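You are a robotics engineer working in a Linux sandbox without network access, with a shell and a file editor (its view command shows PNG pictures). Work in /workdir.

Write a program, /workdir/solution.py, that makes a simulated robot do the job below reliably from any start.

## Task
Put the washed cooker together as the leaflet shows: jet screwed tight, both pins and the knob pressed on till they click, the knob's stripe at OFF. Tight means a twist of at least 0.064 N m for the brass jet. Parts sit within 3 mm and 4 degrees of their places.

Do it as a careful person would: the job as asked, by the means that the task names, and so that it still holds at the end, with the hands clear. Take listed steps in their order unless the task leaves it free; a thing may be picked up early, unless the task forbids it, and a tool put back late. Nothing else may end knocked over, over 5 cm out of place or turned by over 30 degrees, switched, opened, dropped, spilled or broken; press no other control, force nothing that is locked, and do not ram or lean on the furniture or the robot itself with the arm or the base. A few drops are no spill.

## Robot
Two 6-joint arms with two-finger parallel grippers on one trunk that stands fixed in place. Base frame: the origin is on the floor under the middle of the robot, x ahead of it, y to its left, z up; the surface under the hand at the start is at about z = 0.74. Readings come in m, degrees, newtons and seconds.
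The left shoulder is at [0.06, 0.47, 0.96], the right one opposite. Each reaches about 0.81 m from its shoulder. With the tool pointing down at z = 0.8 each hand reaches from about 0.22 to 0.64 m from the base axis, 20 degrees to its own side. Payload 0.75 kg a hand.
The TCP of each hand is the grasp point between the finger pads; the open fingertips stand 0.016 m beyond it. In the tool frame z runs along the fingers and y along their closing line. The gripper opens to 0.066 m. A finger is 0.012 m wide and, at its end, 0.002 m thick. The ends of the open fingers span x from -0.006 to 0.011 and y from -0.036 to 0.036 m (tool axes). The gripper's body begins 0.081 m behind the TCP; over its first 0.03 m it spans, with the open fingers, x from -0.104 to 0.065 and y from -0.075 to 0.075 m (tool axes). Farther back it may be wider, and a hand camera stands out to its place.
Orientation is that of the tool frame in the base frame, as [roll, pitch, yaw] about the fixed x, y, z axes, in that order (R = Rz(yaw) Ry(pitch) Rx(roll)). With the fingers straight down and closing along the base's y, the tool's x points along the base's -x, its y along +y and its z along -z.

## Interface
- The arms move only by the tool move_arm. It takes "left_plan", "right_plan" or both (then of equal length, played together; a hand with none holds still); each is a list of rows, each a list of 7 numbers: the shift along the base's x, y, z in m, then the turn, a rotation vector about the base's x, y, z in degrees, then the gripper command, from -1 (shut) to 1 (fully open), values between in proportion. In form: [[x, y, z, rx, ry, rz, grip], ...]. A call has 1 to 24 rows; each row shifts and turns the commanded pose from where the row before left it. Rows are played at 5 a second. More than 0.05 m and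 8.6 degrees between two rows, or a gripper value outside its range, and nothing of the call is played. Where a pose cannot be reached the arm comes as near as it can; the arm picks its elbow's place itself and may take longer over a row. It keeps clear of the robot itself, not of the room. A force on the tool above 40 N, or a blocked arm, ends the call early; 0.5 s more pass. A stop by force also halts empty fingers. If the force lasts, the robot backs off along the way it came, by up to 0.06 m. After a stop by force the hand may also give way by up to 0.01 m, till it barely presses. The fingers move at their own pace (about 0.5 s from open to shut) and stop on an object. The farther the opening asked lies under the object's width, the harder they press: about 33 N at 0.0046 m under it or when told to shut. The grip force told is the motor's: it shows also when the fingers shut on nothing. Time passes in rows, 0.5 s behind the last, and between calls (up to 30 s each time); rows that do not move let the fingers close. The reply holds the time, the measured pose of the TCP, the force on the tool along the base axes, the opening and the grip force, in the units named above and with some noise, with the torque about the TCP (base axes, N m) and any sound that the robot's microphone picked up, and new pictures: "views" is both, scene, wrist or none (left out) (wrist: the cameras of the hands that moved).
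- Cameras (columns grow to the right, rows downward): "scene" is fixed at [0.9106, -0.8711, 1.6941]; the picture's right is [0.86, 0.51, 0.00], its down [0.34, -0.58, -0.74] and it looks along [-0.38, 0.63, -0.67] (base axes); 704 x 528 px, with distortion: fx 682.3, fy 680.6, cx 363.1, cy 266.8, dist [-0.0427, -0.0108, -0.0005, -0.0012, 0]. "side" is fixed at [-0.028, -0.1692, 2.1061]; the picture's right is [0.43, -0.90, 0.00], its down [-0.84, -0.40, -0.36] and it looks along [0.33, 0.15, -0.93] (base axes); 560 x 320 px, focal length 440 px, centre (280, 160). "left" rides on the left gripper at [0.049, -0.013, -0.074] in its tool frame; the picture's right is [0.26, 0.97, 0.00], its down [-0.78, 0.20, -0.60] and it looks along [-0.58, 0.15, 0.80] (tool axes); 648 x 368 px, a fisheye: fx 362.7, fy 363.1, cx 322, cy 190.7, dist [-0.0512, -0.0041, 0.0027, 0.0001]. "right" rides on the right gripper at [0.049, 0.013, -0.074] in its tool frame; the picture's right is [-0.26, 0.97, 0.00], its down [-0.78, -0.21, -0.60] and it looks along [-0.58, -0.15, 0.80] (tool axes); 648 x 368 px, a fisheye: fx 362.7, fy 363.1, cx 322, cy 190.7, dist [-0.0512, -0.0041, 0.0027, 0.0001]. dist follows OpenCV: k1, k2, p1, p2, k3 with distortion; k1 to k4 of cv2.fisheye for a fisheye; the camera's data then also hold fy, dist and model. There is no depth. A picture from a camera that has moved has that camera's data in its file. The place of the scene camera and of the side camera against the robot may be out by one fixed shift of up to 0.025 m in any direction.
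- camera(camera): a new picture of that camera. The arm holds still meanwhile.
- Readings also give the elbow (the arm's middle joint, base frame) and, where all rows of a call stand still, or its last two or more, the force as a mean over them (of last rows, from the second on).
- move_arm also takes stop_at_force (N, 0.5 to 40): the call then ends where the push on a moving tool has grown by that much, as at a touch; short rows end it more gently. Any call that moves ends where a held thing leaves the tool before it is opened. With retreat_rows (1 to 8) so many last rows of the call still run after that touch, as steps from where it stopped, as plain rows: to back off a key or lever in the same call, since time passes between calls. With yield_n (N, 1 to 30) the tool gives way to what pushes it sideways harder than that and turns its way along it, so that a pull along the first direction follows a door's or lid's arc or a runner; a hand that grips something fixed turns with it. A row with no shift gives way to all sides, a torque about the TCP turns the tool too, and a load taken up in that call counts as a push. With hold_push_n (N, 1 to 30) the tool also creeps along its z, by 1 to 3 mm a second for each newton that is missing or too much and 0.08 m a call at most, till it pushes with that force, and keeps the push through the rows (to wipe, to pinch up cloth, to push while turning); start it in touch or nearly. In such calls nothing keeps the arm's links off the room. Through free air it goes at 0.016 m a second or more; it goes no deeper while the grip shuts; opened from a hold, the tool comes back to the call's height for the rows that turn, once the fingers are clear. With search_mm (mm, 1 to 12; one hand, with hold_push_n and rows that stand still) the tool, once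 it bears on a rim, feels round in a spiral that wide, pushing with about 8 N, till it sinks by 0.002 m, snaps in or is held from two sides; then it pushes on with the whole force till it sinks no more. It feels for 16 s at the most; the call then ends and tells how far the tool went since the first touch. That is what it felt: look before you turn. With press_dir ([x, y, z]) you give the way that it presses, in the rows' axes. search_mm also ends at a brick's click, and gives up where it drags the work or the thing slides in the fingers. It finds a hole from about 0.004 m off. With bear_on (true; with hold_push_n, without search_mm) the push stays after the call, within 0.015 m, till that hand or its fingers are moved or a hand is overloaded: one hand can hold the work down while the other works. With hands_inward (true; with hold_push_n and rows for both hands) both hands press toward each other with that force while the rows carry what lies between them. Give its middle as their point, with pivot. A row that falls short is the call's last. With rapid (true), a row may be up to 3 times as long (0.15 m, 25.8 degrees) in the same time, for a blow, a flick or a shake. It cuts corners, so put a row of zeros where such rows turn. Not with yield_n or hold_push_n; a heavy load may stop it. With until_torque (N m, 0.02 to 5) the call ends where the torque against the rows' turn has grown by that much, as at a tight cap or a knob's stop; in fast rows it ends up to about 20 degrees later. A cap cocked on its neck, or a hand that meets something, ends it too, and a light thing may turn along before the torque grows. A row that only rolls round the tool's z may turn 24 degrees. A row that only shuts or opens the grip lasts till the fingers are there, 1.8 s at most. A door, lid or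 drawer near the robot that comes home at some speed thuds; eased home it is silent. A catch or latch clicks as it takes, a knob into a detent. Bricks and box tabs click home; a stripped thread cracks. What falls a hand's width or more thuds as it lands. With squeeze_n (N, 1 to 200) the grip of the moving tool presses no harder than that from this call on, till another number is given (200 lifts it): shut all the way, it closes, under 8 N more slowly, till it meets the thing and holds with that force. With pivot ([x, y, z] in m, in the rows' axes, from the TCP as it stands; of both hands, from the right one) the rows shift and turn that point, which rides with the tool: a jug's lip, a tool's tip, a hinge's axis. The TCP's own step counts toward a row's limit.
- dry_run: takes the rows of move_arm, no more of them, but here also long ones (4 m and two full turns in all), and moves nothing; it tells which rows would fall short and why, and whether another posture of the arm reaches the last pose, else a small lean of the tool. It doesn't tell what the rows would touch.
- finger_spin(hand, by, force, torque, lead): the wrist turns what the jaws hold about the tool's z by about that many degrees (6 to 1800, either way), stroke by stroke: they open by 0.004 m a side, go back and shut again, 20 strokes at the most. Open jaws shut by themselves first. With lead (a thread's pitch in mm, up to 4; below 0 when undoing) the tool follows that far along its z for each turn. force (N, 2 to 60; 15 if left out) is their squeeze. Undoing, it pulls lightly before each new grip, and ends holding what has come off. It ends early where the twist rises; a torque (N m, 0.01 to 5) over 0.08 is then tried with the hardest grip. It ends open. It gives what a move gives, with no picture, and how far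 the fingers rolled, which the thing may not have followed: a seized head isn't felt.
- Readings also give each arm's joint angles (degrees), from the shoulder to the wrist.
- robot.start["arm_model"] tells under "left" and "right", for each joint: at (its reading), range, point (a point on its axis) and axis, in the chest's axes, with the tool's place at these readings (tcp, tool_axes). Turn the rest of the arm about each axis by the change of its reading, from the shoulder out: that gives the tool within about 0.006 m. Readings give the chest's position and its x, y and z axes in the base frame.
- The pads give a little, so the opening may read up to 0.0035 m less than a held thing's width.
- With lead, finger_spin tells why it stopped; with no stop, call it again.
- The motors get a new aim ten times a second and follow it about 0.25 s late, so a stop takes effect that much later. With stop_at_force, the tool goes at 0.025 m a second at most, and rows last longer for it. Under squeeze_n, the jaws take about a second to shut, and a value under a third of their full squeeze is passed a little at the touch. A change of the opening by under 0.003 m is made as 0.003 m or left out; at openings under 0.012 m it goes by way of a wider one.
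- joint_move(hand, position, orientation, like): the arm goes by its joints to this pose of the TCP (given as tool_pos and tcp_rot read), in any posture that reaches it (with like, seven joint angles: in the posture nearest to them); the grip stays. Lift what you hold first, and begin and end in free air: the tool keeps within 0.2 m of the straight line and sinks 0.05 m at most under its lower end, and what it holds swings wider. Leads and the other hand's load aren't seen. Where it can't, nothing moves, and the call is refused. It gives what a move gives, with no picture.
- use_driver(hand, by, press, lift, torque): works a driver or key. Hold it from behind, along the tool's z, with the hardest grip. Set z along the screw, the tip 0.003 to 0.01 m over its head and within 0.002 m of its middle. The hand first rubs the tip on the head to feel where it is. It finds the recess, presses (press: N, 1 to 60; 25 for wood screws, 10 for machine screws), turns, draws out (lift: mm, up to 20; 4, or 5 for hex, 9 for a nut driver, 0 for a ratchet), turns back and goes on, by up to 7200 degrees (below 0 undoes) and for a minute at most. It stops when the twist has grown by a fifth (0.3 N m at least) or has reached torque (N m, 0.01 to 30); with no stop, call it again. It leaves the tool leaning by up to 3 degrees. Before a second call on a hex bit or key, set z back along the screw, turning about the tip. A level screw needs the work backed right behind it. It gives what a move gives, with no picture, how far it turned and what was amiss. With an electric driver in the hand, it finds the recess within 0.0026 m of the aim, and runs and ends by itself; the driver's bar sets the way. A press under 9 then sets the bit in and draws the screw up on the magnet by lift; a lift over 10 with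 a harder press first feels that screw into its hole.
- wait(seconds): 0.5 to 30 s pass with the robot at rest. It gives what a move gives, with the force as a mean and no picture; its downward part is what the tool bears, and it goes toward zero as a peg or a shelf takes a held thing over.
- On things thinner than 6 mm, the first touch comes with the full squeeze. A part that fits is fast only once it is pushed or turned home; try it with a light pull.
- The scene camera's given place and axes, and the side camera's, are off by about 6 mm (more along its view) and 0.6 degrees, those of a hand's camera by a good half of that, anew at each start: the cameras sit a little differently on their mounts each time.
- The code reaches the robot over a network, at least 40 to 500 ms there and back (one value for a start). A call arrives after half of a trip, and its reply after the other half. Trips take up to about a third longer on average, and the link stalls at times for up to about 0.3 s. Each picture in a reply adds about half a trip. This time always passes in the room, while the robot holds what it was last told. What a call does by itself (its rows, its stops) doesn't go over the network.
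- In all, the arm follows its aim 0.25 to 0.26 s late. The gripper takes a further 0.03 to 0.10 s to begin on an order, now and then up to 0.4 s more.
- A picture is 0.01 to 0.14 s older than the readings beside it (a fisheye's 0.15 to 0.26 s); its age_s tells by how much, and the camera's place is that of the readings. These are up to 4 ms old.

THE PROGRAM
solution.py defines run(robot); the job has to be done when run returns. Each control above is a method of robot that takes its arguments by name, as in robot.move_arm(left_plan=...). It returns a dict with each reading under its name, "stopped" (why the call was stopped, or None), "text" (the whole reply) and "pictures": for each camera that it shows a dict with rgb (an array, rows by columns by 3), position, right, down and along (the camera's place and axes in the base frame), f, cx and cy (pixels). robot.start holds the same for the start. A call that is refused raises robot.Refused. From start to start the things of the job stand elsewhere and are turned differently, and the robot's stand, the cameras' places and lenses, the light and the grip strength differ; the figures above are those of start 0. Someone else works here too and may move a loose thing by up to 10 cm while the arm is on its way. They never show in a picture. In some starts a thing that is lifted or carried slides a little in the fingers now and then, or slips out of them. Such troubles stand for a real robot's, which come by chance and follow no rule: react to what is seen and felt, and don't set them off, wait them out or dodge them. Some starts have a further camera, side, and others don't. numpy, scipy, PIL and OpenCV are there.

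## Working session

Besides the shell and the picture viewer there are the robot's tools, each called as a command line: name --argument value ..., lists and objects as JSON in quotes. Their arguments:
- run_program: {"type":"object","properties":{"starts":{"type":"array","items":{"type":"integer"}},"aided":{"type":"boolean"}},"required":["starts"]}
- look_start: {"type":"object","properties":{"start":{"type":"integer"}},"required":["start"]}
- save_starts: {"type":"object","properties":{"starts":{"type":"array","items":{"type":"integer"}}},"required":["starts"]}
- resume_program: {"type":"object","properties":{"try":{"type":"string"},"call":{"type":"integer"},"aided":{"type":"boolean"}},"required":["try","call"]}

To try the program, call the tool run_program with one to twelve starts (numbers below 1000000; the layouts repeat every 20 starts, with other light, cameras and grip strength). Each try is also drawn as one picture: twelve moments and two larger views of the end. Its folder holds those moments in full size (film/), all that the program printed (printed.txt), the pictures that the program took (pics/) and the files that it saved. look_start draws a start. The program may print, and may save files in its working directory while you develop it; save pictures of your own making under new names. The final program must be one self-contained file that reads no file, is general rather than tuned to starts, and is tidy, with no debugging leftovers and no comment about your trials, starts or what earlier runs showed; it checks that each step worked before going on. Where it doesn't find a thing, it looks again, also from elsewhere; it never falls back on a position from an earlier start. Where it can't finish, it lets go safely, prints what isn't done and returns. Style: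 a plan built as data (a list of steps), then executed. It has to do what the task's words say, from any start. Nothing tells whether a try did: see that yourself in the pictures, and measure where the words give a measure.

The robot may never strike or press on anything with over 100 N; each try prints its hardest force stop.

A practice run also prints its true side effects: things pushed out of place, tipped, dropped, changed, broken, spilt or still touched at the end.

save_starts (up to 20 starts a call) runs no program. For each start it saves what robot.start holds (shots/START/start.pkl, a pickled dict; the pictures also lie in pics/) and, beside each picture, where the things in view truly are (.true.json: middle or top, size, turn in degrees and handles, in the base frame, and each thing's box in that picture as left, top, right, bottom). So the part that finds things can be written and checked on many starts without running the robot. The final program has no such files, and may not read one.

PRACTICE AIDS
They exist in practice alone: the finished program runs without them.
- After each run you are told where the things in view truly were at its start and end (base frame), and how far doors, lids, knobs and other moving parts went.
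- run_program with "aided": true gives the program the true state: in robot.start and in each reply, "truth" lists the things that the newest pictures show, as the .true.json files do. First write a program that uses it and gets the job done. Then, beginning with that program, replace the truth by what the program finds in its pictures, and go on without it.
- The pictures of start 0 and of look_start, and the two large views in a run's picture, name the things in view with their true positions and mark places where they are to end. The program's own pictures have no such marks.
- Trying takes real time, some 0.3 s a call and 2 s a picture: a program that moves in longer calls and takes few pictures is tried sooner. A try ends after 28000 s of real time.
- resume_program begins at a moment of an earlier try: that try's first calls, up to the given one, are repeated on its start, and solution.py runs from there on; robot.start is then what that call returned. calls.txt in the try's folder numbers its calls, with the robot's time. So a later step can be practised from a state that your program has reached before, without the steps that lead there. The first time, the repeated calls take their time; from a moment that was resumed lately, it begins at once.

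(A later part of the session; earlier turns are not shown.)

```bash
cd /workdir && cat src/a_geometry.py src/b_shapes.py
```

```text
import copy

import cv2
import numpy as np
from scipy.optimize import least_squares
from scipy.spatial.transform import Rotation

MM = 0.001
DEG = np.pi / 180
UP = np.array([0.0, 0.0, 1.0])


class Setback(Exception):
    """An attempt at a step has failed."""


# ---------------------------------------------------------------- poses (4 x 4)

def frame(at=(0, 0, 0), axes=np.eye(3)):
    pose = np.eye(4)
    pose[:3, :3], pose[:3, 3] = axes, at
    return pose


def spin(rotvec):
    return cv2.Rodrigues(np.asarray(rotvec, float))[0]


def rotvec(axes):
    return Rotation.from_matrix(axes).as_rotvec()


def about(axis, degrees):
    return spin(np.eye(3)["xyz".index(axis)] * degrees * DEG)


def upright(at, yaw=0.0):
    return frame(at, about("z", yaw))


def inverse(pose):
    return frame(-pose[:3, :3].T @ pose[:3, 3], pose[:3, :3].T)


def carry(pose, points):
    return np.asarray(points, float) @ pose[:3, :3].T + pose[:3, 3]


def nudged(pose, twist):
    """The pose shifted by twist[:3] and turned about its own origin by twist[3:]."""
    return frame(pose[:3, 3] + twist[:3], spin(twist[3:]) @ pose[:3, :3])


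def shifted(pose, by):
    return frame(pose[:3, 3] + by, pose[:3, :3])


def gap(start, end):
    """The twist that takes one pose to another."""
    return np.r_[end[:3, 3] - start[:3, 3], rotvec(end[:3, :3] @ start[:3, :3].T)]


def heading(vector):
    return np.arctan2(vector[1], vector[0]) / DEG


def yaw_of(pose):
    return heading(pose[:3, 0])


def tilt_of(pose):
    return np.arccos(np.clip(pose[2, 2], -1, 1)) / DEG


def wrap(degrees, period=360):
    return (degrees + period / 2) % period - period / 2


def flat(vector):
    return float(np.hypot(vector[0], vector[1]))


def unit(vectors):
    return vectors / (np.linalg.norm(vectors, axis=-1, keepdims=True) + 1e-12)


def squared_up(axes):
    u, _, v = np.linalg.svd(np.array(axes, float))
    return u @ v


def spread(*sigmas):
    """Standard deviations of a pose: three in mm, three in degrees."""
    return np.array(sigmas, float) * ([MM] * 3 + [DEG] * 3)


# ---------------------------------------------------------------- shapes (sizes in mm)

SKIN = 0.35 * MM


def line(a, b, step):
    """Points along a straight edge, and its direction at each."""
    count = max(1, int(np.linalg.norm(b - a) / step))
    return a + (b - a) * ((np.arange(count) + 0.5) / count)[:, None], np.tile(unit(b - a), (count, 1))


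def slab(points, eye, low, high):
    """The stretch (0 to 1) of each sight line that runs between two heights."""
    rise = eye[2] - points[:, 2]
    rise = np.where(abs(rise) < 1e-9, 1e-9, rise)
    a, b = (low + SKIN - points[:, 2]) / rise, (high - SKIN - points[:, 2]) / rise
    return np.maximum(np.minimum(a, b), 0), np.minimum(np.maximum(a, b), 1)


class Round:
    """A disc, ring or cone. Rims: T and B are its top and bottom, t and b its bore's, S its sides."""

    def __init__(self, low, high, radius, bore=0, top=None, at=(0, 0), colour="grey", rims="TBtbS"):
        self.low, self.high, self.radius, self.bore = low * MM, high * MM, radius * MM, bore * MM
        self.top = self.radius if top is None else top * MM
        self.at, self.colour, self.rims = np.r_[at, 0] * MM, colour, rims

    def circle(self, radius, height, step):
        count = int(np.clip(2 * np.pi * radius / step, 10, 72))
        angle = np.arange(count) * 2 * np.pi / count
        out = np.c_[np.cos(angle), np.sin(angle), np.zeros(count)]
        return self.at + radius * out + height * UP, np.cross(UP, out)

    def moved(self, by):
        twin = copy.copy(self)
        twin.at, twin.low, twin.high = self.at + by * [1, 1, 0], self.low + by[2], self.high + by[2]
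        return twin

    def edges(self, eye, step):
        rims = dict(T=(self.top, self.high), B=(self.radius, self.low),
                    t=(self.bore, self.high), b=(self.bore, self.low))
        found = [self.circle(*rim, step) for key, rim in rims.items() if key in self.rims and rim[0]]
        away = eye - self.at
        if "S" in self.rims and flat(away) > 1.5 * self.radius:
            for side in (-1, 1):
                out = about("z", heading(away) + side * np.arccos(self.radius / flat(away)) / DEG)[:, 0]
                found.append(line(self.at + self.radius * out + self.low * UP,
                                  self.at + self.top * out + self.high * UP, step))
        return found

    def skin(self, step):
        levels = (0.25, 0.75)
        top = [self.circle(self.bore + k * (self.top - self.bore), self.high, step)[0] for k in levels]
        wall = [self.circle(self.radius + k * (self.top - self.radius),
                            self.low + k * (self.high - self.low), step)[0] for k in levels]
        return np.vstack(top + wall)

    def distance(self, points):
        out = np.linalg.norm((points - self.at)[:, :2], axis=1)
        return np.max([out - self.radius, self.bore - out, points[:, 2] - self.high, self.low - points[:, 2]], 0)

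    def hides(self, points, eye):
        first, last = slab(points, eye, self.low, self.high)
        start, way = (points - self.at)[:, :2], (eye - points)[:, :2]
        nearest = np.clip(-(start * way).sum(1) / ((way * way).sum(1) + 1e-12), first, last)
        near, a, b = (np.linalg.norm(start + way * t[:, None], axis=1) for t in (nearest, first, last))
        return (first < last) & (near < min(self.radius, self.top) - SKIN) & (np.maximum(a, b) > self.bore + SKIN)


class Prism:
    """An upright prism on a convex outline that runs anticlockwise."""

    def __init__(self, low, high, outline, colour="grey", rims="TBS"):
        self.low, self.high, self.colour, self.rims = low * MM, high * MM, colour, rims
        self.corners = np.c_[outline, np.zeros(len(outline))] * MM
        self.next, self.radius = np.roll(self.corners, -1, 0), np.linalg.norm(self.corners, axis=1).max()

    def moved(self, by):
        return Prism((self.low + by[2]) / MM, (self.high + by[2]) / MM, (self.corners + by)[:, :2] / MM, self.colour, self.rims)

    def edges(self, eye, step):
        found = []
        for a, b in zip(self.corners, self.next):
            low, high = self.low * UP, self.high * UP
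            ends = dict(T=(a + high, b + high), B=(a + low, b + low), S=(a + low, a + high))
            found += [line(*ends[key], max(step, np.linalg.norm(b - a) / 40)) for key in self.rims]
        return found

    def skin(self, step):
        middle = self.corners.mean(0)
        rim = np.vstack([line(a, b, step)[0] for a, b in zip(self.corners, self.next)])
        return np.vstack([(rim + middle) / 2 + self.high * UP, rim + (self.low + self.high) / 2 * UP])

    def distance(self, points):
        sides = [(points - a) @ unit(np.cross(b - a, UP)) for a, b in zip(self.corners, self.next)]
        return np.max(sides + [points[:, 2] - self.high, self.low - points[:, 2]], 0)

    def hides(self, points, eye):
        first, last = slab(points, eye, self.low, self.high)
        for a, b in zip(self.corners, self.next):
            out = unit(np.cross(b - a, UP))
            outside, rate = (points - a) @ out + SKIN, (eye - points) @ out
            crossing = -outside / np.where(abs(rate) < 1e-9, 1e-9, rate)
            first = np.where(rate < 0, np.maximum(first, crossing), first)
            last = np.where(rate < 0, last, np.minimum(last, crossing))
        return first < last


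def box(x0, x1, y0, y1, yaw=0):
    return np.array([(x0, y0), (x1, y0), (x1, y1), (x0, y1)]) @ about("z", yaw)[:2, :2].T


def polygon(radius, sides):
    return np.array([about("z", k * 360 / sides)[:2, 0] * radius for k in range(sides)])


def hidden(solids, pose, points, eye):
    """Which points the solids, standing at pose, hide from the eye."""
    back = inverse(pose)
    points, eye = carry(back, points), carry(back, eye)
    return np.any([solid.hides(points, eye) for solid in solids], 0)


def outline(solids, pose, eye, step):
    """The visible edges of the solids, in their own frame: points and directions."""
    eye = carry(inverse(pose), eye)
    edges = [edge for solid in solids for edge in solid.edges(eye, step)]
    points, ways = (np.vstack(column) for column in zip(*edges))
    seen = ~hidden(solids, np.eye(4), points, eye)
    return points[seen], ways[seen]
```

```bash
cd /workdir && cat src/c_view.py
```

```text
# ---------------------------------------------------------------- pictures

# One finger in the tool frame (mm; y counts from its inner face): its crisp edges, and its bulk.
FINGER_EDGES = np.array([[(7.2, 0, 15.5), (-0.9, 0, 15.5)],
                         [(-2.5, 0.2, 13.1), (-11.3, 2.6, -11.6)],
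                         [(8.3, 3.2, 13.9), (11.7, 9.8, -2.4)]]) * MM
FINGER_BULK = [np.array(points) * MM for points in (
    [(8, 0, 15.5), (8, 2.6, 15.5), (-1.7, 0, 15.5), (-1.7, 2.6, 15.5), (16, 18, -22),
     (17, 0, -48), (17, 24, -48), (-24, 6, -48), (-24, 24, -48)],
    [(10 + 12 * np.cos(a), y, -44 + 12 * np.sin(a)) for a in np.arange(12) * np.pi / 6 for y in (8, 38)],
    [(x, y, -48) for x in (-30, 5) for y in (10, 55)])]

# For each colour: the least and the most yellowness, redness and brightness that it shows.
COLOURS = dict(brass=[(0.125, 0, 0.2), (1, 0.13, 2)], copper=[(0.03, 0.12, 0.1), (0.16, 1, 2)],
               red=[(-0.06, 0.09, 0.1), (0.04, 1, 2)], white=[(-0.05, -0.05, 0.72), (0.05, 0.04, 2)],
               grey=[(-0.06, -0.06, 0.25), (0.04, 0.03, 0.92)], black=[(-0.08, -0.08, -1), (0.05, 0.04, 0.6)],
               shade=[(-0.08, -0.08, -1), (0.12, 0.1, 0.55)], enamel=[(-0.08, -0.08, -1), (0.05, 0.04, 0.85)])


def on_fingers(points, opening):
    """Points of one finger, laid on both."""
    return [(points + [0, opening / 2, 0]) * [1, side, 1] for side in (1, -1)]


def sample(image, pixels):
    """The image at these pixels, and 0 outside it."""
    grid = np.asarray(pixels, np.float32).reshape(-1, 2)
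    count = len(grid)
    grid = np.pad(grid, ((0, -count % 256), (0, 0))).reshape(-1, 256, 2)
    values = cv2.remap(image, grid, None, cv2.INTER_LINEAR)
    return values.reshape(-1, *image.shape[2:])[:count].reshape(*np.shape(pixels)[:-1], *image.shape[2:])


class View:
    """A picture of a hand's fisheye camera, taken from a known pose."""

    def __init__(self, picture, pose):
        self.picture, self.rgb, self.pose = picture, picture["rgb"], pose
        self.focal = np.array([picture["f"], picture["fy"]])
        self.centre = np.array([picture["cx"], picture["cy"]])
        self.dist = np.array(picture["dist"][:4])
        self.image = cv2.GaussianBlur(self.rgb.astype(np.float32), (0, 0), 0.7)
        self.free = np.pad(np.ones(np.array(self.rgb.shape[:2]) - 4, np.float32), 2)
        self.blockers, self.maps = [], {}

    @property
    def eye(self):
        return self.pose[:3, 3]

    def bend(self, angle):
        return 1 + angle ** 2 * np.polyval(self.dist[::-1], angle ** 2)

    def project(self, points):
        local = (points - self.eye) @ self.pose[:3, :3]
        off = np.hypot(local[..., 0], local[..., 1]) + 1e-12
        angle = np.minimum(np.arctan2(off, local[..., 2]), 1.5)
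        return local[..., :2] * (angle * self.bend(angle) / off)[..., None] * self.focal + self.centre

    def ray(self, pixels):
        off = (np.asarray(pixels, float) - self.centre) / self.focal
        angle = bent = np.linalg.norm(off, axis=-1, keepdims=True) + 1e-12
        for _ in range(8):
            angle = bent / self.bend(angle)
        return np.concatenate([off / bent * np.sin(angle), np.cos(angle)], -1) @ self.pose[:3, :3].T

    def on_level(self, pixels, height):
        ray = self.ray(pixels)
        return self.eye + ray * ((height - self.eye[2]) / np.minimum(ray[..., 2:], -1e-3))

    def mask_fingers(self, tool, opening):
        for bulk in FINGER_BULK:
            for finger in on_fingers(bulk, opening):
                between = np.linspace(0, 1, 9)[:, None, None, None]
                cloud = (finger[:, None] * between + finger[None] * (1 - between)).reshape(-1, 3)
                hull = cv2.convexHull(np.round(self.project(carry(tool, cloud))).astype(np.int32))
                cv2.fillConvexPoly(self.free, hull, 0)
                cv2.polylines(self.free, [hull], True, 0, 4)

    def sees(self, points):
        seen = sample(self.free, self.project(points)) > 0.99
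        for solids, pose in self.blockers:
            seen &= ~hidden(solids, pose, points, self.eye)
        return seen

    def across(self, points, ways):
        """Where edge points fall in the picture, and the direction across each edge."""
        pixels = self.project(points)
        along = unit(self.project(points + ways * 0.1 * MM) - pixels)
        return pixels, along[..., ::-1] * [1, -1]

    def find_edges(self, pixels, normals, reach):
        """For each point: how far along its normal the likeliest edge lies, and how clear it is."""
        steps = np.arange(-reach - 1.5, reach + 1.51, 0.5)
        comb = pixels[:, None] + normals[:, None] * steps[:, None]
        along = (normals[:, ::-1] * [1, -1])[:, None]
        profile = sum(sample(self.image, comb + k * along) for k in (-1, 0, 1)) / 3
        free = sample(self.free, comb) > 0.99
        slope = np.linalg.norm(profile[:, 2:] - profile[:, :-2], axis=2)
        slope *= 140 / (40 + (profile[:, 2:] + profile[:, :-2]).mean(2) / 2)
        left, middle, right = slope[:, :-2], slope[:, 1:-1], slope[:, 2:]
        peak = (middle >= left) & (middle > right) & free[:, :-4] & free[:, 4:]
        merit = peak * np.minimum(middle, 25 + middle / 10) * np.exp(-(steps[2:-2] / reach) ** 2)
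        best = np.arange(len(pixels)), merit.argmax(1)
        curve = np.minimum(left[best] - 2 * middle[best] + right[best], -1e-6)
        offset = steps[2:-2][best[1]] + np.clip(0.25 * (left[best] - right[best]) / curve, -0.25, 0.25)
        return offset, np.clip((middle[best] - 3) / 10, 0, 1) * peak[best]

    def scan(self, points, ways, shifts, blur):
        """For each shift of these edges: how well the picture's edges run along them, to within blur pixels."""
        if blur not in self.maps:
            gain = 17 / (40 + self.image.mean(2, keepdims=True))
            dx, dy = (cv2.Sobel(self.image, -1, *order) * gain for order in ((1, 0), (0, 1)))
            grain = np.dstack([(dx * dx - dy * dy).sum(2), 2 * (dx * dy).sum(2)])
            grain *= (self.free / ((dx * dx + dy * dy).sum(2) + 50))[..., None]
            self.maps[blur] = cv2.GaussianBlur(grain, (0, 0), blur)
        x, y = self.across(points + shifts.mean(0), ways)[1].T
        grain = sample(self.maps[blur], self.project(points + shifts[:, None]))
        return (grain * np.c_[x * x - y * y, 2 * x * y]).sum(2).mean(1)

    def tint(self, colour):
        """How well each pixel has this colour, from 0 to 1."""
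        if colour not in self.maps:
            red, green, blue = self.image.transpose(2, 0, 1)
            total = red + green + blue + 20
            tones = np.dstack([(green - blue) / total, (red - green) / total, total / np.percentile(total, 90)])
            low, high = np.array(COLOURS[colour])
            inside = np.minimum(tones - low, high - tones) / [0.03, 0.03, 0.2] + 0.5
            self.maps[colour] = (np.clip(inside, 0, 1).prod(2) * self.free).astype(np.float32)
        return self.maps[colour]

    def colour_match(self, solids, pose, shifts=np.zeros((1, 3))):
        """For each shift of the solids: how well the picture has their colours."""
        found, shown = 0, 1e-3
        for solid in solids:
            if solid.colour:
                points = carry(pose, solid.skin(max(3 * MM, solid.radius / 2)))
                points = points[~hidden(solids, pose, points, self.eye)]
                if len(points):
                    pixels = self.project(points + shifts[:, None])
                    found = found + sample(self.tint(solid.colour), pixels).sum(1)
                    shown = shown + sample(self.free, pixels).sum(1)
        return found / shown + np.zeros(len(shifts))


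class Fit:
    """A shape's pose as pictures show it."""

    def __init__(self, pose, matched=0.0, expected=0, information=None):
        self.pose, self.matched, self.expected, self.information = pose, matched, expected, information
        self.share = self.merit = matched / max(expected, 12)


def fit_edges(views, edges_of, pose, sigma, reaches, start=None):
    """Moves a shape till its edges lie on those in the pictures; sigma is how far the pose may be off.

    edges_of(view, pose) gives the edges that should show; reaches are the search widths in pixels.
    """
    sigma = np.asarray(sigma)
    loose = sigma if sigma.ndim == 2 else np.diag(sigma)
    twist = np.zeros(6) if start is None else np.linalg.lstsq(loose, gap(pose, start), rcond=None)[0]
    fit = Fit(pose)
    for reach in reaches:
        now = nudged(pose, loose @ twist)
        offsets, weights, slopes = [], [], []
        for view in views:
            points, ways = edges_of(view, now)
            points, ways = carry(now, points), ways @ now[:3, :3].T
            seen = view.sees(points)
            if not seen.any():
                continue
            points = points[seen]
            pixels, normals = view.across(points, ways[seen])
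            offset, weight = view.find_edges(pixels, normals, reach)
            rate = np.stack([((view.project(points + 0.1 * MM * axis) - pixels) * normals).sum(1)
                             for axis in np.eye(3)], 1) / (0.1 * MM)
            offsets.append(offset)
            weights.append(weight)
            slopes.append(np.c_[rate, np.cross(points - now[:3, 3], rate)])
        if not offsets:
            return Fit(pose)
        offset, weight, slope = np.concatenate(offsets), np.concatenate(weights), np.vstack(slopes)
        scale, step = max(reach / 4, 0.7), np.zeros(6)
        for soft in (3, 2, 1.5, 1, 1):
            miss = offset - slope @ loose @ step
            trust = weight / (1 + (miss / (soft * scale)) ** 2) / (1.5 * scale) ** 2
            information = slope.T @ (slope * trust[:, None])
            step = np.linalg.solve(loose.T @ information @ loose + np.eye(6),
                                   loose.T @ slope.T @ (trust * offset) - twist)
        miss = offset - slope @ loose @ step
        twist = twist + step
        fit = Fit(nudged(pose, loose @ twist), (weight * np.exp(-miss ** 2 / 2)).sum(), len(miss), information)
    return fit


def edges_of(solids):
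    def edges(view, pose):
        pixel = np.linalg.norm(view.eye - pose[:3, 3]) / view.focal[0]
        return outline(solids, pose, view.eye, 3.5 * pixel)
    return edges


def fit_shape(views, solids, pose, sigma, reaches=(6, 4, 3, 2.5, 2), start=None):
    return fit_edges(views, edges_of(solids), pose, sigma, reaches, start)


def lattice(step, *halves):
    """Shifts, step apart, out to these half widths along x, y and z."""
    ticks = [np.arange(-int(half / step), int(half / step) + 1) * step for half in halves]
    return np.stack(np.meshgrid(*ticks), -1).reshape(-1, 3)


def peaks(places, scores, apart, count):
    """Indices of the best scores whose places lie apart."""
    scores, found = np.array(scores, float), []
    while len(found) < count and np.isfinite(scores).any():
        found.append(scores.argmax())
        scores[np.linalg.norm(places - places[found[-1]], axis=1) < apart] = -np.inf
    return found
```

```bash
cd /workdir && cat src/d_arm.py src/e_parts.py
```

```text
# ---------------------------------------------------------------- the arms

JOINTS = [0, 1, 3, 4, 5, 6]
STIFFNESS = np.array([43, 290, 240, 10.4, 40, 10.4])        # N m / rad
FRICTION = np.array([0.3, 0.6, 0.28, 0.2, 0.2, 0.4]) * DEG  # how far a moving joint trails its command
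FULL_OPENING = 66 * MM
REACH = 0.588                                               # shoulder to wrist, the elbow still bent
HAND = 0.2                                                  # wrist to TCP
SIGHT = np.array([14, 0, 15]) * MM                          # tool frame: a point amid the camera's free view
# How far the arm may differ from its readings: its height, joint zeros, joint sag per N m, the tool's seat.
ERROR_SIZE = np.r_[4 * MM, np.array([1, 1, 3, 3, 3, 0.08, 0.15, 0.5]) * DEG, spread(1.5, 1.5, 1.5, 0.3, 0.3, 0.3)]


def hand_axes(azimuth, lean=0.0):
    """Fingers down, leaning toward the azimuth; they close across it, level."""
    return about("z", azimuth) @ about("y", 180 - lean)


class Chain:
    """An arm's kinematics, as read or corrected by its calibrated errors."""

    def __init__(self, model, chest):
        self.zero = np.array(model["at"])[JOINTS] * DEG
        self.limits = np.array(model["range"])[JOINTS] * DEG
        self.axes = unit(np.array(model["axis"])[JOINTS])
        self.points = np.array(model["point"])[JOINTS] + chest
        self.tool = frame(np.array(model["tcp"]) + chest, squared_up(model["tool_axes"]).T)
        self.shoulder = self.points[1]

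    def links(self, joints):
        pose, axes, points = np.eye(4), [], []
        for axis, point, angle in zip(self.axes, self.points, joints - self.zero):
            axes.append(pose[:3, :3] @ axis)
            points.append(carry(pose, point))
            turn = spin(axis * angle)
            pose = pose @ frame(point - turn @ point, turn)
        pose, axes, points = pose @ self.tool, np.array(axes), np.array(points)
        return pose, np.c_[np.cross(axes, pose[:3, 3] - points), axes].T, points

    def weight_torques(self, joints):
        """Roughly what the arm's weight puts on the shoulder, the elbow and the wrist."""
        pose, jacobian, points = self.links(joints)
        masses = [(points[1] + points[2]) / 2, points[3], (points[4] + pose[:3, 3]) / 2]
        return np.array([sum(np.cross(mass - points[joint], -8.5 * UP) @ jacobian[3:, joint] for mass in masses[k:])
                         for k, joint in enumerate((1, 2, 4))])

    def pose(self, joints, errors=None):
        if errors is None:
            return self.links(joints)[0]
        true = joints + np.r_[0, errors[1:6]]
        true[[1, 2, 4]] += errors[6:9] * self.weight_torques(joints)
        return shifted(self.links(true)[0], errors[0] * UP) @ frame(errors[9:12], spin(errors[12:]))

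    def triangle(self, wrist):
        """The arm's bearing, the upper arm's rise and the elbow's angle that put the wrist at this point."""
        upper, fore = np.linalg.norm(np.diff(self.points[[1, 2, 4]], axis=0), axis=1)
        way = wrist - self.shoulder
        span = np.clip(np.linalg.norm(way), 0.05, 0.99 * (upper + fore))
        return np.array([heading(way) * DEG * self.axes[0, 2],
                         -np.arctan2(way[2], flat(way)) - np.arccos((upper ** 2 + span ** 2 - fore ** 2) / (2 * upper * span)),
                         -np.arccos((upper ** 2 + fore ** 2 - span ** 2) / (2 * upper * fore))])

    def solve(self, pose, errors):
        """The joints that put the tool at this pose, elbow up and wrist bent down; None if there are none."""
        joints = np.zeros(6)
        joints[:3] = self.zero[:3] + self.triangle(pose[:3, 3] - HAND * pose[:3, 2]) - self.triangle(self.points[4])
        straight, jacobian, _ = self.links(joints)
        basis = np.c_[jacobian[3:, 3], jacobian[3:, 4], np.cross(jacobian[3:, 3], jacobian[3:, 4])]
        joints[3:] = Rotation.from_matrix(basis.T @ pose[:3, :3] @ straight[:3, :3].T @ basis).as_euler("XYX")
        for _ in range(15):
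            miss = gap(self.pose(joints, errors), pose)
            if np.linalg.norm(miss) < 2e-5:
                inside = (joints > self.limits[:, 0] + 3 * DEG) & (joints < self.limits[:, 1] - 3 * DEG)
                return joints if inside.all() and joints[2] > 20 * DEG and joints[4] > 8 * DEG else None
            jacobian = self.links(joints)[1]
            step = np.linalg.solve(jacobian.T @ jacobian + 1e-6 * np.eye(6), jacobian.T @ miss)
            joints = joints + step * min(1, 0.3 / abs(step).max())
            joints[2] = max(joints[2], 15 * DEG)
        return None


class Arm:
    """One arm and its camera. Poses are true ones; the joints are steered to make up for their errors."""

    def __init__(self, robot, side):
        self.robot, self.side = robot, side
        self.chain = Chain(robot.start["arm_model"][side], np.array(robot.start["chest position"]))
        self.errors = np.zeros(15)
        self.read(robot.start)
        picture = robot.start["pictures"][side]
        camera = frame(picture["position"], squared_up([picture[k] for k in ("right", "down", "along")]).T)
        self.mount = inverse(self.chain.pose(self.joints)) @ camera
        self.grip = FULL_OPENING
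        self.bias = np.array([0, -0.3, -0.2, 0, 0, 0]) * DEG     # what the command needs beyond friction and push
        self.drag, self.push = np.zeros(6), np.zeros(6)
        self.take_command()

    def read(self, reply):
        self.reply = reply
        coarse = np.array(reply[self.side + "_joint angles"])[JOINTS] * DEG
        told = frame(reply[self.side + "_tool_pos"],
                     Rotation.from_euler("xyz", reply[self.side + "_tcp_rot"], degrees=True).as_matrix())
        pose, jacobian, _ = self.chain.links(coarse)
        trust = 1 / spread(0.06, 0.06, 0.06, 0.04, 0.04, 0.04)
        self.joints = coarse + np.linalg.lstsq(np.r_[jacobian * trust[:, None], np.eye(6) / (0.04 * DEG)],
                                               np.r_[gap(pose, told) * trust, np.zeros(6)], rcond=None)[0]
        self.opening = reply[self.side + "_opening"]
        self.force = np.array(reply.get(self.side + "_mean force", reply[self.side + "_contact_force"]))
        self.torque = np.array(reply[self.side + "_torque"])

    @property
    def tool(self):
        return self.chain.pose(self.joints, self.errors)

    @property
    def aim(self):
        return self.chain.pose(self.goal, self.errors)

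    def take_command(self):
        """Sets the robot's commanded pose to a known one, where the hand is now (in free air)."""
        self.goal, self.command = self.joints, self.chain.pose(self.joints + self.bias)
        angles = np.round(Rotation.from_matrix(self.command[:3, :3]).as_euler("xyz", degrees=True), 1)
        self.command = frame(np.round(self.command[:3, 3], 4),
                             Rotation.from_euler("xyz", angles, degrees=True).as_matrix())
        self.read(self.robot.joint_move(hand=self.side, position=self.command[:3, 3].tolist(),
                                        orientation=angles.tolist(),
                                        like=np.insert(self.joints / DEG, 2, 0).tolist()))

    def play(self, route, push=None, **options):
        """Takes the joints along a route, a row a point, while the hand's push grows to the given wrench."""
        grip = float(np.clip(2 * self.grip / FULL_OPENING - 1, -1, 1))
        pushes = np.linspace(self.push, np.zeros(6) if push is None else push, len(route) + 1)[1:]
        rows, poses = [], [self.command]
        for joints, self.push in zip(route, pushes):
            self.drag = np.clip(self.drag + (joints - self.goal) / (0.1 * DEG), -1, 1)
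            self.goal = joints
            self.order = (joints + self.bias + FRICTION * self.drag
                          + self.chain.links(joints)[1].T @ self.push / STIFFNESS)
            pose = self.chain.pose(self.order)
            size = gap(poses[-1], pose)
            pieces = int(max(np.linalg.norm(size[:3]) / 0.045, np.linalg.norm(size[3:]) / (8 * DEG))) + 1
            for left in range(pieces, 0, -1):
                twist = gap(poses[-1], pose) / left
                row = np.r_[np.round(twist[:3], 4), np.round(twist[3:] / DEG, 1)]
                poses.append(nudged(poses[-1], row * ([1] * 3 + [DEG] * 3)))
                rows.append(row.tolist() + [grip])
        for first in range(0, len(rows), 24):
            self.read(self.robot.move_arm(**{self.side + "_plan": rows[first:first + 24]}, **options))
            self.command = poses[min(first + 24, len(rows))]
            if self.reply["stopped"] or "out of reach" in self.reply["text"]:
                self.goal, self.command, self.push = self.joints, self.chain.pose(self.joints), np.zeros(6)
                raise Setback(self.reply["stopped"] or f"the {self.side} arm fell short")

    def solve(self, pose):
        return self.chain.solve(pose, self.errors)

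    def route(self, poses, step, start=None):
        """Joints that take the TCP along straight lines through these poses, step apart."""
        route = [self.goal if start is None else start]
        for pose in poses:
            first, last = route[-1], self.solve(pose)
            if last is None:
                raise Setback(f"the {self.side} arm cannot reach {np.round(pose[:3, 3], 3)}")
            here = self.chain.pose(first, self.errors)
            twist = gap(here, pose)
            count = 1 + int(max(np.linalg.norm(twist[:3]) / step, np.linalg.norm(twist[3:]) / min(8 * step, 7 * DEG),
                                abs(last - first).max() / (9 * DEG)))
            for share in np.arange(1, count) / count:
                blend = first + share * (last - first)
                axes = self.chain.pose(blend, self.errors)[:3, :3]
                straight = self.solve(frame(here[:3, 3] + share * twist[:3], axes))
                route.append(blend if straight is None else straight)
            route.append(last)
        return route[1:]

    def move(self, *poses, step=25 * MM, linger=0):
        route = self.route(poses, step)
        self.play(route + route[-1:] * linger)

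    def rest(self, rows=1, **options):
        self.play([self.goal] * rows, **{"push": self.push, **options})

    def set_grip(self, opening, **options):
        self.grip = opening
        self.rest(3, **options)

    def swoop(self, pose, *onward):
        """Comes down onto a pose at a slant, always the same way so that friction repeats, and goes on."""
        aside = about("z", self.azimuth(pose[:3, 3])) @ [-7 * MM, 8 * MM, 15 * MM]
        route = self.route([shifted(pose, aside)], 12 * MM)
        route += self.route([pose], 2.5 * MM, route[-1])
        self.play(route + self.route(onward, 1.2 * MM, route[-1]))

    def settle(self, pose, within=1.5 * MM, least=1):
        """Swoops onto a pose in free air and trims the commands, till the pose is met."""
        weights = np.array([1, 1, 1, HAND, HAND, HAND])
        for attempt in range(1, 8):
            self.swoop(pose)
            miss = gap(self.tool, pose) * weights
            good = flat(miss) < within and abs(miss[2]) < 1.5 * within and flat(miss[3:]) < DEG * HAND
            if good and least == 1:
                return
            jacobian = self.chain.links(self.joints)[1] * weights[:, None]
            step = np.linalg.solve(jacobian.T @ jacobian + 0.02 ** 2 * np.eye(6), jacobian.T @ miss)
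            gain = np.clip(np.linalg.norm(miss[:3]) / (3 * MM), 0.9 / attempt, 0.9)
            self.bias = np.clip(self.bias + gain * step, -3 * DEG, 3 * DEG)
            if good and attempt >= least:
                return

    def sink(self, pose, beyond=0.0):
        """Comes straight down onto a pose, or beyond it, trimming the drift. Tells how high over it the hand stops."""
        trim, height = np.zeros(3), self.tool[2, 3] - pose[2, 3]
        for level in np.linspace(height, -beyond, 2 + int(abs(height + beyond) / (4 * MM)))[1:]:
            self.move(shifted(pose, level * UP + trim), step=1.5 * MM)
            miss = pose[:3, 3] + level * UP - self.tool[:3, 3]
            if miss[2] < -5 * MM:
                break
            trim = np.clip(trim + 0.7 * miss * (abs(miss) > 0.6 * MM), -3 * MM, 3 * MM)
        return self.tool[2, 3] - pose[2, 3]

    def rise(self, height):
        self.move(shifted(self.aim, height * UP), step=6 * MM)

    def relax(self):
        """Stops pressing on what the hand touches."""
        self.goal, self.drag = self.joints, np.zeros(6)
        self.rest(2, push=None)

    def azimuth(self, point):
        return heading(point - self.chain.shoulder)

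    def reaches(self, pose, margin=0.0):
        """Whether the arm takes this pose with its elbow and its wrist still well bent."""
        if np.linalg.norm(pose[:3, 3] - HAND * pose[:3, 2] - self.chain.shoulder) > REACH - margin:
            return False
        joints = self.solve(pose)
        return joints is not None and joints[4] > 22 * DEG and abs(joints[[3, 5]]).max() < 150 * DEG

    def viewpoint(self, point, distance, lean=0, aside=0, roll=0):
        """A pose from which the camera sees the point just clear of the fingertips, leaning more if it must."""
        eye = self.mount[:3, 3]
        for more in range(lean, 56, 3):
            axes = about("z", self.azimuth(point) + aside) @ about("x", roll) @ hand_axes(0, more)
            pose = frame(point - axes @ (eye + unit(SIGHT - eye) * distance), axes)
            if self.reaches(pose, 8 * MM):
                return pose
        return None

    def look(self):
        view = View(self.robot.camera(camera=self.side)["pictures"][self.side], self.tool @ self.mount)
        view.tool, view.joints, view.opening = self.tool, self.joints, self.opening
        view.mask_fingers(view.tool, view.opening)
        return view


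# ---------------------------------------------------------------- the cooker and its parts (mm)

TABLE = 0.74
TRAY, BLOCK = TABLE + 4 * MM, TABLE + 9 * MM    # where the feet of the parts and of the pins stand
COOKER_TOP = TABLE + 69.5 * MM
WHITE_SOCKET, COPPER_SOCKET, SPINDLE = (-37, 37), (-37, -37), (-130, -88.3)
# The cooker's frame lies on its top, in the middle of the burner; x points to the back and to OFF.
BURNER = [Round(0, 3.6, 62.1, bore=37, rims="TB"), Round(0, 2.8, 62, bore=36, rims="t"),
          Round(-17.3, 0, 62, bore=35.15, rims="b"), Round(-17.1, -11.4, 9, rims="TBS")]
COOKER = BURNER + [
    Prism(0, 0, box(-171.7, 104.3, -138, 138), rims="T"), Round(-11.4, -3.6, 2.5, rims="S"),
    Round(0.4, 4.3, 8.15, at=SPINDLE, rims="TB"), Round(4.3, 18.5, 3, at=SPINDLE, rims="S"),
    Round(18.5, 19.7, 3, top=1.9, at=SPINDLE, rims="T")] + [
    solid for at in (WHITE_SOCKET, COPPER_SOCKET) for solid in (Round(4.6, 11.45, 6.65, bore=2.7, at=at, rims="BtS"),
                                                                Round(11.45, 12, 6.9, bore=3.8, at=at, rims="T"))]
BODY = [Prism(-68, -18, box(-172, 105, -147, 147)), Round(-18, 0, 140, bore=36), Prism(-18, 0, box(-172, -40, -140, 140))]
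WORK_PLACE = np.array([0.48, 0, COOKER_TOP])
# Distance (mm), lean, azimuth and roll (degrees) of the hand for the pictures that calibrate an arm.
CALIBRATION_VIEWS = [(300, 0, 0, 0), (330, 24, 0, 0), (240, 0, -30, 10), (220, 36, -28, 0), (190, 0, 0, -12),
                     (230, 0, 30, 0), (220, 36, 28, 0), (180, 39, 0, 0), (165, 0, 0, 8)]


class Part:
    """A loose part. Its frame lies under its middle; seat is that point on the finished cooker.

    entry is its height over the seat where it first meets its mate, width its size between the fingers, tip the
    fingertips' height over its foot, and period the turn after which it looks the same (0 if it is round).
    """

    def __init__(self, name, side, solids, seat, entry, width, tip, period=0, turns=range(0, 360, 12), aside=0, ahead=0,
                 stands=TRAY):
        self.name, self.side, self.solids, self.period, self.stands = name, side, solids, period, stands
        self.seat, self.entry, self.width, self.tip = np.array(seat) * MM, entry * MM, width * MM, tip * MM
        self.turns, self.aside, self.ahead = turns, aside * MM, ahead * MM
        self.height = max(solid.high for solid in solids)
        self.radius = max(solid.radius for solid in solids)


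JET = Part("brass jet", "right", [
    Prism(0, 16.7, polygon(7.5, 6), "brass"), Round(16.7, 20, 6.5, top=3.8, colour="brass", rims="T")],
    seat=(0, 0, -9.5), entry=6.6, width=13, tip=4, period=60, turns=range(30, 360, 60))
TUBE = Part("mixing tube", "right", [
    Round(0, 33.4, 12.5, bore=9.5, colour=None), Round(33.4, 33.4, 9.5, colour="shade", rims="")],
    seat=(0, 0, -17.4), entry=27, width=25, tip=19)
SENSOR = Part("flame sensor", "left", [
    Round(0, 7, 2.5, colour=None, rims=""), Round(7, 21.9, 4.3, colour="copper"),
    Round(21.9, 31.5, 2, top=0.8, colour="copper", rims="S")],
    seat=(*COPPER_SOCKET, 5), entry=7, width=8.6, tip=11, stands=BLOCK)
SPARK = Part("spark pin", "left", [
    Round(0, 7.5, 2.5, colour=None, rims=""), Round(7.5, 23.1, 5.2, colour="white"),
    Round(23.1, 32, 0.7, colour=None, rims="S")],
    seat=(*WHITE_SOCKET, 5), entry=7, width=10, tip=11, stands=BLOCK)
HEAD = Part("burner head", "right", [
    Round(0, 7, 33, bore=13, colour=None, rims=""), Round(7, 10.8, 41.7, bore=12.8, rims="Tt"),
    Round(10.8, 21, 23.7, bore=12.8, rims="TB"), Round(21, 23.2, 23.7, top=22.5, bore=13, rims="Tt")],
    seat=(0, 0, -2.6), entry=19, width=47, tip=13)
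CROWN = Part("burner crown", "right", [
    Round(0, 1.6, 36.5, bore=24.4, colour=None, rims="Tb"), Round(1.6, 7.5, 36.5, 24.4, 28.1, colour="brass", rims="T"),
    Round(7.5, 19.8, 28.2, bore=24.3, colour=None, rims="TS"), Round(19.8, 20.6, 28.2, 24.3, 26.5, colour="brass", rims="t")],
    seat=(0, 0, 8.3), entry=13, width=56, tip=9)
CAP = Part("burner cap", "right", [
    Round(0, 6.2, 21, colour=None, rims=""), Round(6.2, 12.4, 29.5, colour=None, rims="TB"),
    Round(12.4, 15, 29.5, top=27.4, colour="enamel", rims="T")],
    seat=(0, 0, 23), entry=6, width=59, tip=4)
RING = Part("drip ring", "right", [
    Round(0, 17, 87.2, bore=84.7, rims="TBtS"), Round(0, 1.4, 85, bore=63.2, rims="Tt")],
    seat=(0, 0, 0), entry=30, width=2, tip=4.5, aside=86)
COLLAR = Part("knob collar", "left", [
    Round(0, 2, 24.7, bore=11, colour=None, rims="B"), Round(2, 6.7, 25, bore=9, colour="red", rims="Tb"),
    Round(6.7, 9.2, 25, top=23.3, bore=8.85, colour="red", rims="Tt")],
    seat=(*SPINDLE, 0), entry=21, width=50, tip=2)
KNOB = Part("knob", "left", [
    Round(0, 9.8, 18.8, colour="black"), Prism(9.8, 24.5, box(-18.3, 18.3, -5.2, 5.2), "black"),
    Prism(24.5, 24.5, box(4.3, 16.8, -1.9, 1.9), "white", rims="T")],
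    seat=(*SPINDLE, 9.2), entry=11, width=10.4, tip=13, period=360, turns=(0, 180))
SUPPORT = Part("pan support", "left", [Round(0.5, 10.3, 94.4, bore=89.2, colour="black", rims="TBtb")] + [
    solid for yaw in range(0, 360, 90) for solid in (Prism(48, 59.5, box(40, 98.5, -2.7, 2.7, yaw), "black"),
                                                     Prism(3, 48, box(90.5, 98.5, -2.7, 2.7, yaw), None, rims="S"))],
    seat=(0, 0, 0), entry=19, width=5.4, tip=44, period=90, turns=(0, 90, 180, 270), ahead=-48)
PARTS = [RING, SUPPORT, HEAD, CROWN, CAP, COLLAR, KNOB, TUBE, JET, SENSOR, SPARK]
```

```bash
cd /workdir && cat src/f_survey.py src/f_zfind.py src/g_work.py
```

```text
# ---------------------------------------------------------------- calibration

def fit_mount(views, mount):
    """The camera's true place on the hand, from pictures of its own fingers."""
    def finger_edges(view, _):
        edges = [line(*ends, 1.3 * MM) for finger in on_fingers(FINGER_EDGES, view.opening) for ends in finger]
        return [np.vstack(column) for column in zip(*edges)]

    bare = [View(view.picture, mount) for view in views]
    for view, taken in zip(bare, views):
        view.opening = taken.opening
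    shifts = lattice(1.2 * MM, 10 * MM, 10 * MM, 22 * MM) @ mount[:3, :3].T
    loose = np.kron(np.eye(2), mount[:3, :3]) * spread(2.5, 2.5, 5, 0.12, 0.12, 0.12)
    scores = sum(view.scan(*finger_edges(view, None), shifts, 2.5) for view in bare)
    fits = [fit_edges(bare, finger_edges, np.eye(4), loose, (5, 4, 3, 2, 2), start=frame(shifts[k]))
            for k in peaks(shifts, scores, 2.5 * MM, 6)]
    best = max(fits, key=lambda fit: fit.matched)
    return inverse(best.pose) @ mount, best.share


def redness(colours):
    return (colours[..., 0] - colours[..., 1]) / (colours.sum(-1) + 30)


def spot_cooker(view, near, within):
    """Looks for the cooker in one picture: first its well, then the copper socket beside it."""
    guesses = []
    for tile in lattice(60 * MM, within + 29 * MM, within + 29 * MM, 0):
        pose = upright(near + tile)
        points, ways = outline(BURNER, pose, view.eye, 5 * MM)
        shifts = lattice(2.5 * MM, 30 * MM, 30 * MM, 0)
        for lift in (-12, 0, 12):
            lifted = shifts + unit(view.eye - pose[:3, 3]) * lift * MM
            scores = view.scan(carry(pose, points), ways, lifted, 2.5)
            guesses.append(np.r_[pose[:3, 3] + lifted[scores.argmax()], scores.max()])
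    guesses, fits = np.array(guesses), []
    for k in peaks(guesses[:, :3], guesses[:, 3], 8 * MM, 4):
        poses = [upright(guesses[k, :3], yaw) for yaw in range(0, 360, 3)]
        sockets = np.array([carry(pose, np.r_[COPPER_SOCKET, 9] * MM) for pose in poses])
        smooth = cv2.GaussianBlur(view.image * view.free[..., None], (0, 0), 4)
        pose = poses[redness(sample(smooth, view.project(sockets))).argmax()]
        fits.append(fit_shape([view], COOKER, pose, spread(8, 8, 8, 2, 2, 3), (10, 8, 8, 6, 6, 4, 4, 3, 2)))
    return max(fits, key=lambda fit: fit.matched)


class Survey:
    """Where the cooker stands for one arm and how that arm errs, fitted to its sightings of the cooker."""

    def __init__(self, arm):
        self.arm, self.sightings, self.cooker = arm, [], None

    def add(self, view, fit):
        lever = np.eye(6)
        lever[:3, 3:] = np.cross(fit.pose[:3, 3] - view.tool[:3, 3], np.eye(3))
        noise = lever @ np.diag(spread(0.25, 0.25, 0.25, 0.07, 0.07, 0.07) ** 2) @ lever.T
        weights = np.linalg.inv(np.linalg.cholesky(np.linalg.inv(fit.information + np.eye(6)) + noise))
        self.sightings.append((view.joints, inverse(view.tool) @ fit.pose, weights))

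        def cooker(x):
            return upright([x[15], x[16], COOKER_TOP], x[17])

        def misses(x):
            seen = [weights @ gap(cooker(x), self.arm.chain.pose(joints, x[:15]) @ relative)
                    for joints, relative, weights in self.sightings]
            return np.concatenate([miss / (1 + miss @ miss / 25) ** 0.25 for miss in seen] + [x[:15] / ERROR_SIZE])

        start = np.r_[self.arm.errors, fit.pose[:2, 3], yaw_of(fit.pose)]
        result = least_squares(misses, start, x_scale=np.r_[ERROR_SIZE, 5 * MM, 5 * MM, 1], max_nfev=15)
        self.arm.errors, self.cooker, self.misses = result.x[:15], cooker(result.x), result.fun

    def sight(self):
        """Looks at the cooker from where the arm is; tells whether it was seen."""
        view, fit = self.arm.look(), Fit(None)
        if len(self.sightings) >= 2:
            fit = fit_shape([view], COOKER, self.cooker, spread(4, 4, 4, 1, 1, 1), (8, 6, 4, 3, 2, 2))
        if fit.share < 0.5:
            near = (WORK_PLACE, 150 * MM) if self.cooker is None else (self.cooker[:3, 3], 50 * MM)
            fit = max(fit, spot_cooker(view, *near), key=lambda fit: fit.matched)
        if fit.share > 0.4 and fit.matched > 100:
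            self.add(view, fit)
        return view, fit

    def calibrate(self):
        for distance, lean, aside, roll in CALIBRATION_VIEWS:
            pose = self.arm.viewpoint(WORK_PLACE if self.cooker is None else self.cooker[:3, 3],
                                      distance * MM, lean, aside, roll)
            if pose is not None:
                self.arm.move(pose)
                self.arm.rest()
                yield self.sight()


# ---------------------------------------------------------------- finding parts

def judge(views, part, fit):
    """Rates a fit by its edges, its colours and how much of the part shows."""
    whole = max(len(edges_of(part.solids)(view, fit.pose)[0]) for view in views)
    colour = max(view.colour_match(part.solids, fit.pose)[0] for view in views)
    fit.merit = fit.share * min(1, 0.3 + colour) * min(1, 2 * fit.expected / whole)
    return fit


def refine(views, part, pose, rise=1.5):
    """Fits a part that rests near this pose, trying each way it can be turned."""
    if part.period and tilt_of(pose) < 45:
        shifts, guesses = lattice(1 * MM, 3 * MM, 3 * MM, 0), []
        for yaw in np.arange(0, part.period, max(3, part.period / 36)):
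            turned = pose @ upright((0, 0, 0), yaw)
            points, ways = edges_of(part.solids)(views[-1], turned)
            scores = views[-1].scan(carry(turned, points), ways @ turned[:3, :3].T, shifts, 1.0)
            guesses.append(np.r_[shifts[scores.argmax()], yaw, scores.max()])
        guesses = np.array(guesses)
        starts = [shifted(pose @ upright((0, 0, 0), guesses[k, 3]), guesses[k, :3])
                  for k in peaks(guesses[:, 3:4], guesses[:, 4], part.period / 5, 3)]
    else:
        starts = [pose]
    sigma = spread(3, 3, rise, 0.3, 0.3, 5 if part.period or tilt_of(pose) > 45 else 0)
    return max((judge(views, part, fit_shape(views, part.solids, start, sigma, (4, 3, 2.5, 2))) for start in starts),
               key=lambda fit: fit.merit)


def spot(view, part, guess, within):
    """The best match for a part in one picture, among poses level with the guess and within reach of it."""
    half, guesses = min(within, 45 * MM), []
    for tile in lattice(2 * half, within + half - MM, within + half - MM, 0):
        pose = shifted(guess, tile)
        pixel = np.linalg.norm(view.eye - pose[:3, 3]) / view.focal[0]
        shifts = lattice(2.5 * pixel, half, half, 0)
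        shifts = shifts[view.sees(carry(pose, [0, 0, part.height]) + shifts) | (part.radius > 30 * MM)]
        if len(shifts) and pixel < 1.7 * MM and view.sees(carry(pose, lattice(half, half, half, 0))).any():
            points, ways = outline(part.solids, pose, view.eye, max(4 * pixel, part.radius / 6))
            scores = view.scan(carry(pose, points), ways @ pose[:3, :3].T, shifts, 1.6)
            scores *= 0.3 + view.colour_match(part.solids, pose, shifts)
            guesses += [np.r_[tile + shifts[k], scores[k]] for k in peaks(shifts, scores, 6 * MM, 2)]
    guesses = np.array(guesses).reshape(-1, 4)
    fits = [refine([view], part, shifted(guess, guesses[k, :3]))
            for k in peaks(guesses[:, :3], guesses[:, 3], 6 * MM, min(4, len(guesses)))]
    return max(fits, key=lambda fit: fit.merit, default=Fit(guess))


# ---------------------------------------------------------------- grasping

PAD = np.array([3, 0, 9]) * MM            # tool frame: where the pads take a part
FINGERTIP = np.array([8, 0, 15.5]) * MM   # and their lowest corner


def grasp_pose(part, foot, azimuth, lean):
    """The tool's pose for holding a part whose foot is at this point."""
    axes = hand_axes(azimuth, lean)
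    between = foot + about("z", azimuth) @ [part.ahead, part.aside, part.tip]
    return frame(between - np.r_[(axes @ PAD)[:2], (axes @ FINGERTIP)[2]], axes)


def hand_points(opening):
    """Points on the outside of the fingers and the gripper's body, in the tool frame."""
    corners = FINGER_BULK[0]
    finger = np.vstack([line(corners[a], corners[b], 4 * MM)[0] for a, b in ((1, 4), (4, 6), (0, 5), (3, 8))]
                       + [corners, FINGER_BULK[1], FINGER_BULK[2]])
    body = lattice(10 * MM, 85 * MM, 75 * MM, 0) + np.array([-15, 0, -81]) * MM
    return np.vstack(on_fingers(finger, opening) + [body])


def clearance(points, things):
    """How near the points come to the table or to the things, which are pairs of solids and their pose."""
    return min([points[:, 2].min() - TABLE + 10 * MM] + [
        solid.distance(carry(inverse(pose), points)).min() for solids, pose in things for solid in solids])


def choose_azimuth(arm, part, pose, lean, opening, things, tried=()):
    """The direction from which the hand gets at a part most easily at this lean, or None."""
    radial, period = arm.azimuth(pose[:3, 3]), min(part.period, 180)
    options = yaw_of(pose) + np.arange(0, 360, period) if period else radial + np.arange(0, 360, 12)
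    best = None, np.inf
    for azimuth in options:
        grasp = grasp_pose(part, pose[:3, 3], azimuth, lean)
        if arm.reaches(grasp) and arm.reaches(shifted(grasp, 0.06 * UP)) and arm.solve(shifted(grasp, 0.12 * UP)) is not None:
            room = clearance(carry(grasp, hand_points(opening)), things)
            cost = abs(wrap(azimuth - radial)) + 12 * max(0, 10 - room / MM) + 200 * sum(
                abs(wrap(azimuth - other, 180)) < 25 for other in tried)
            if room > 1 * MM and cost < best[1]:
                best = azimuth, cost
    return best[0]
```

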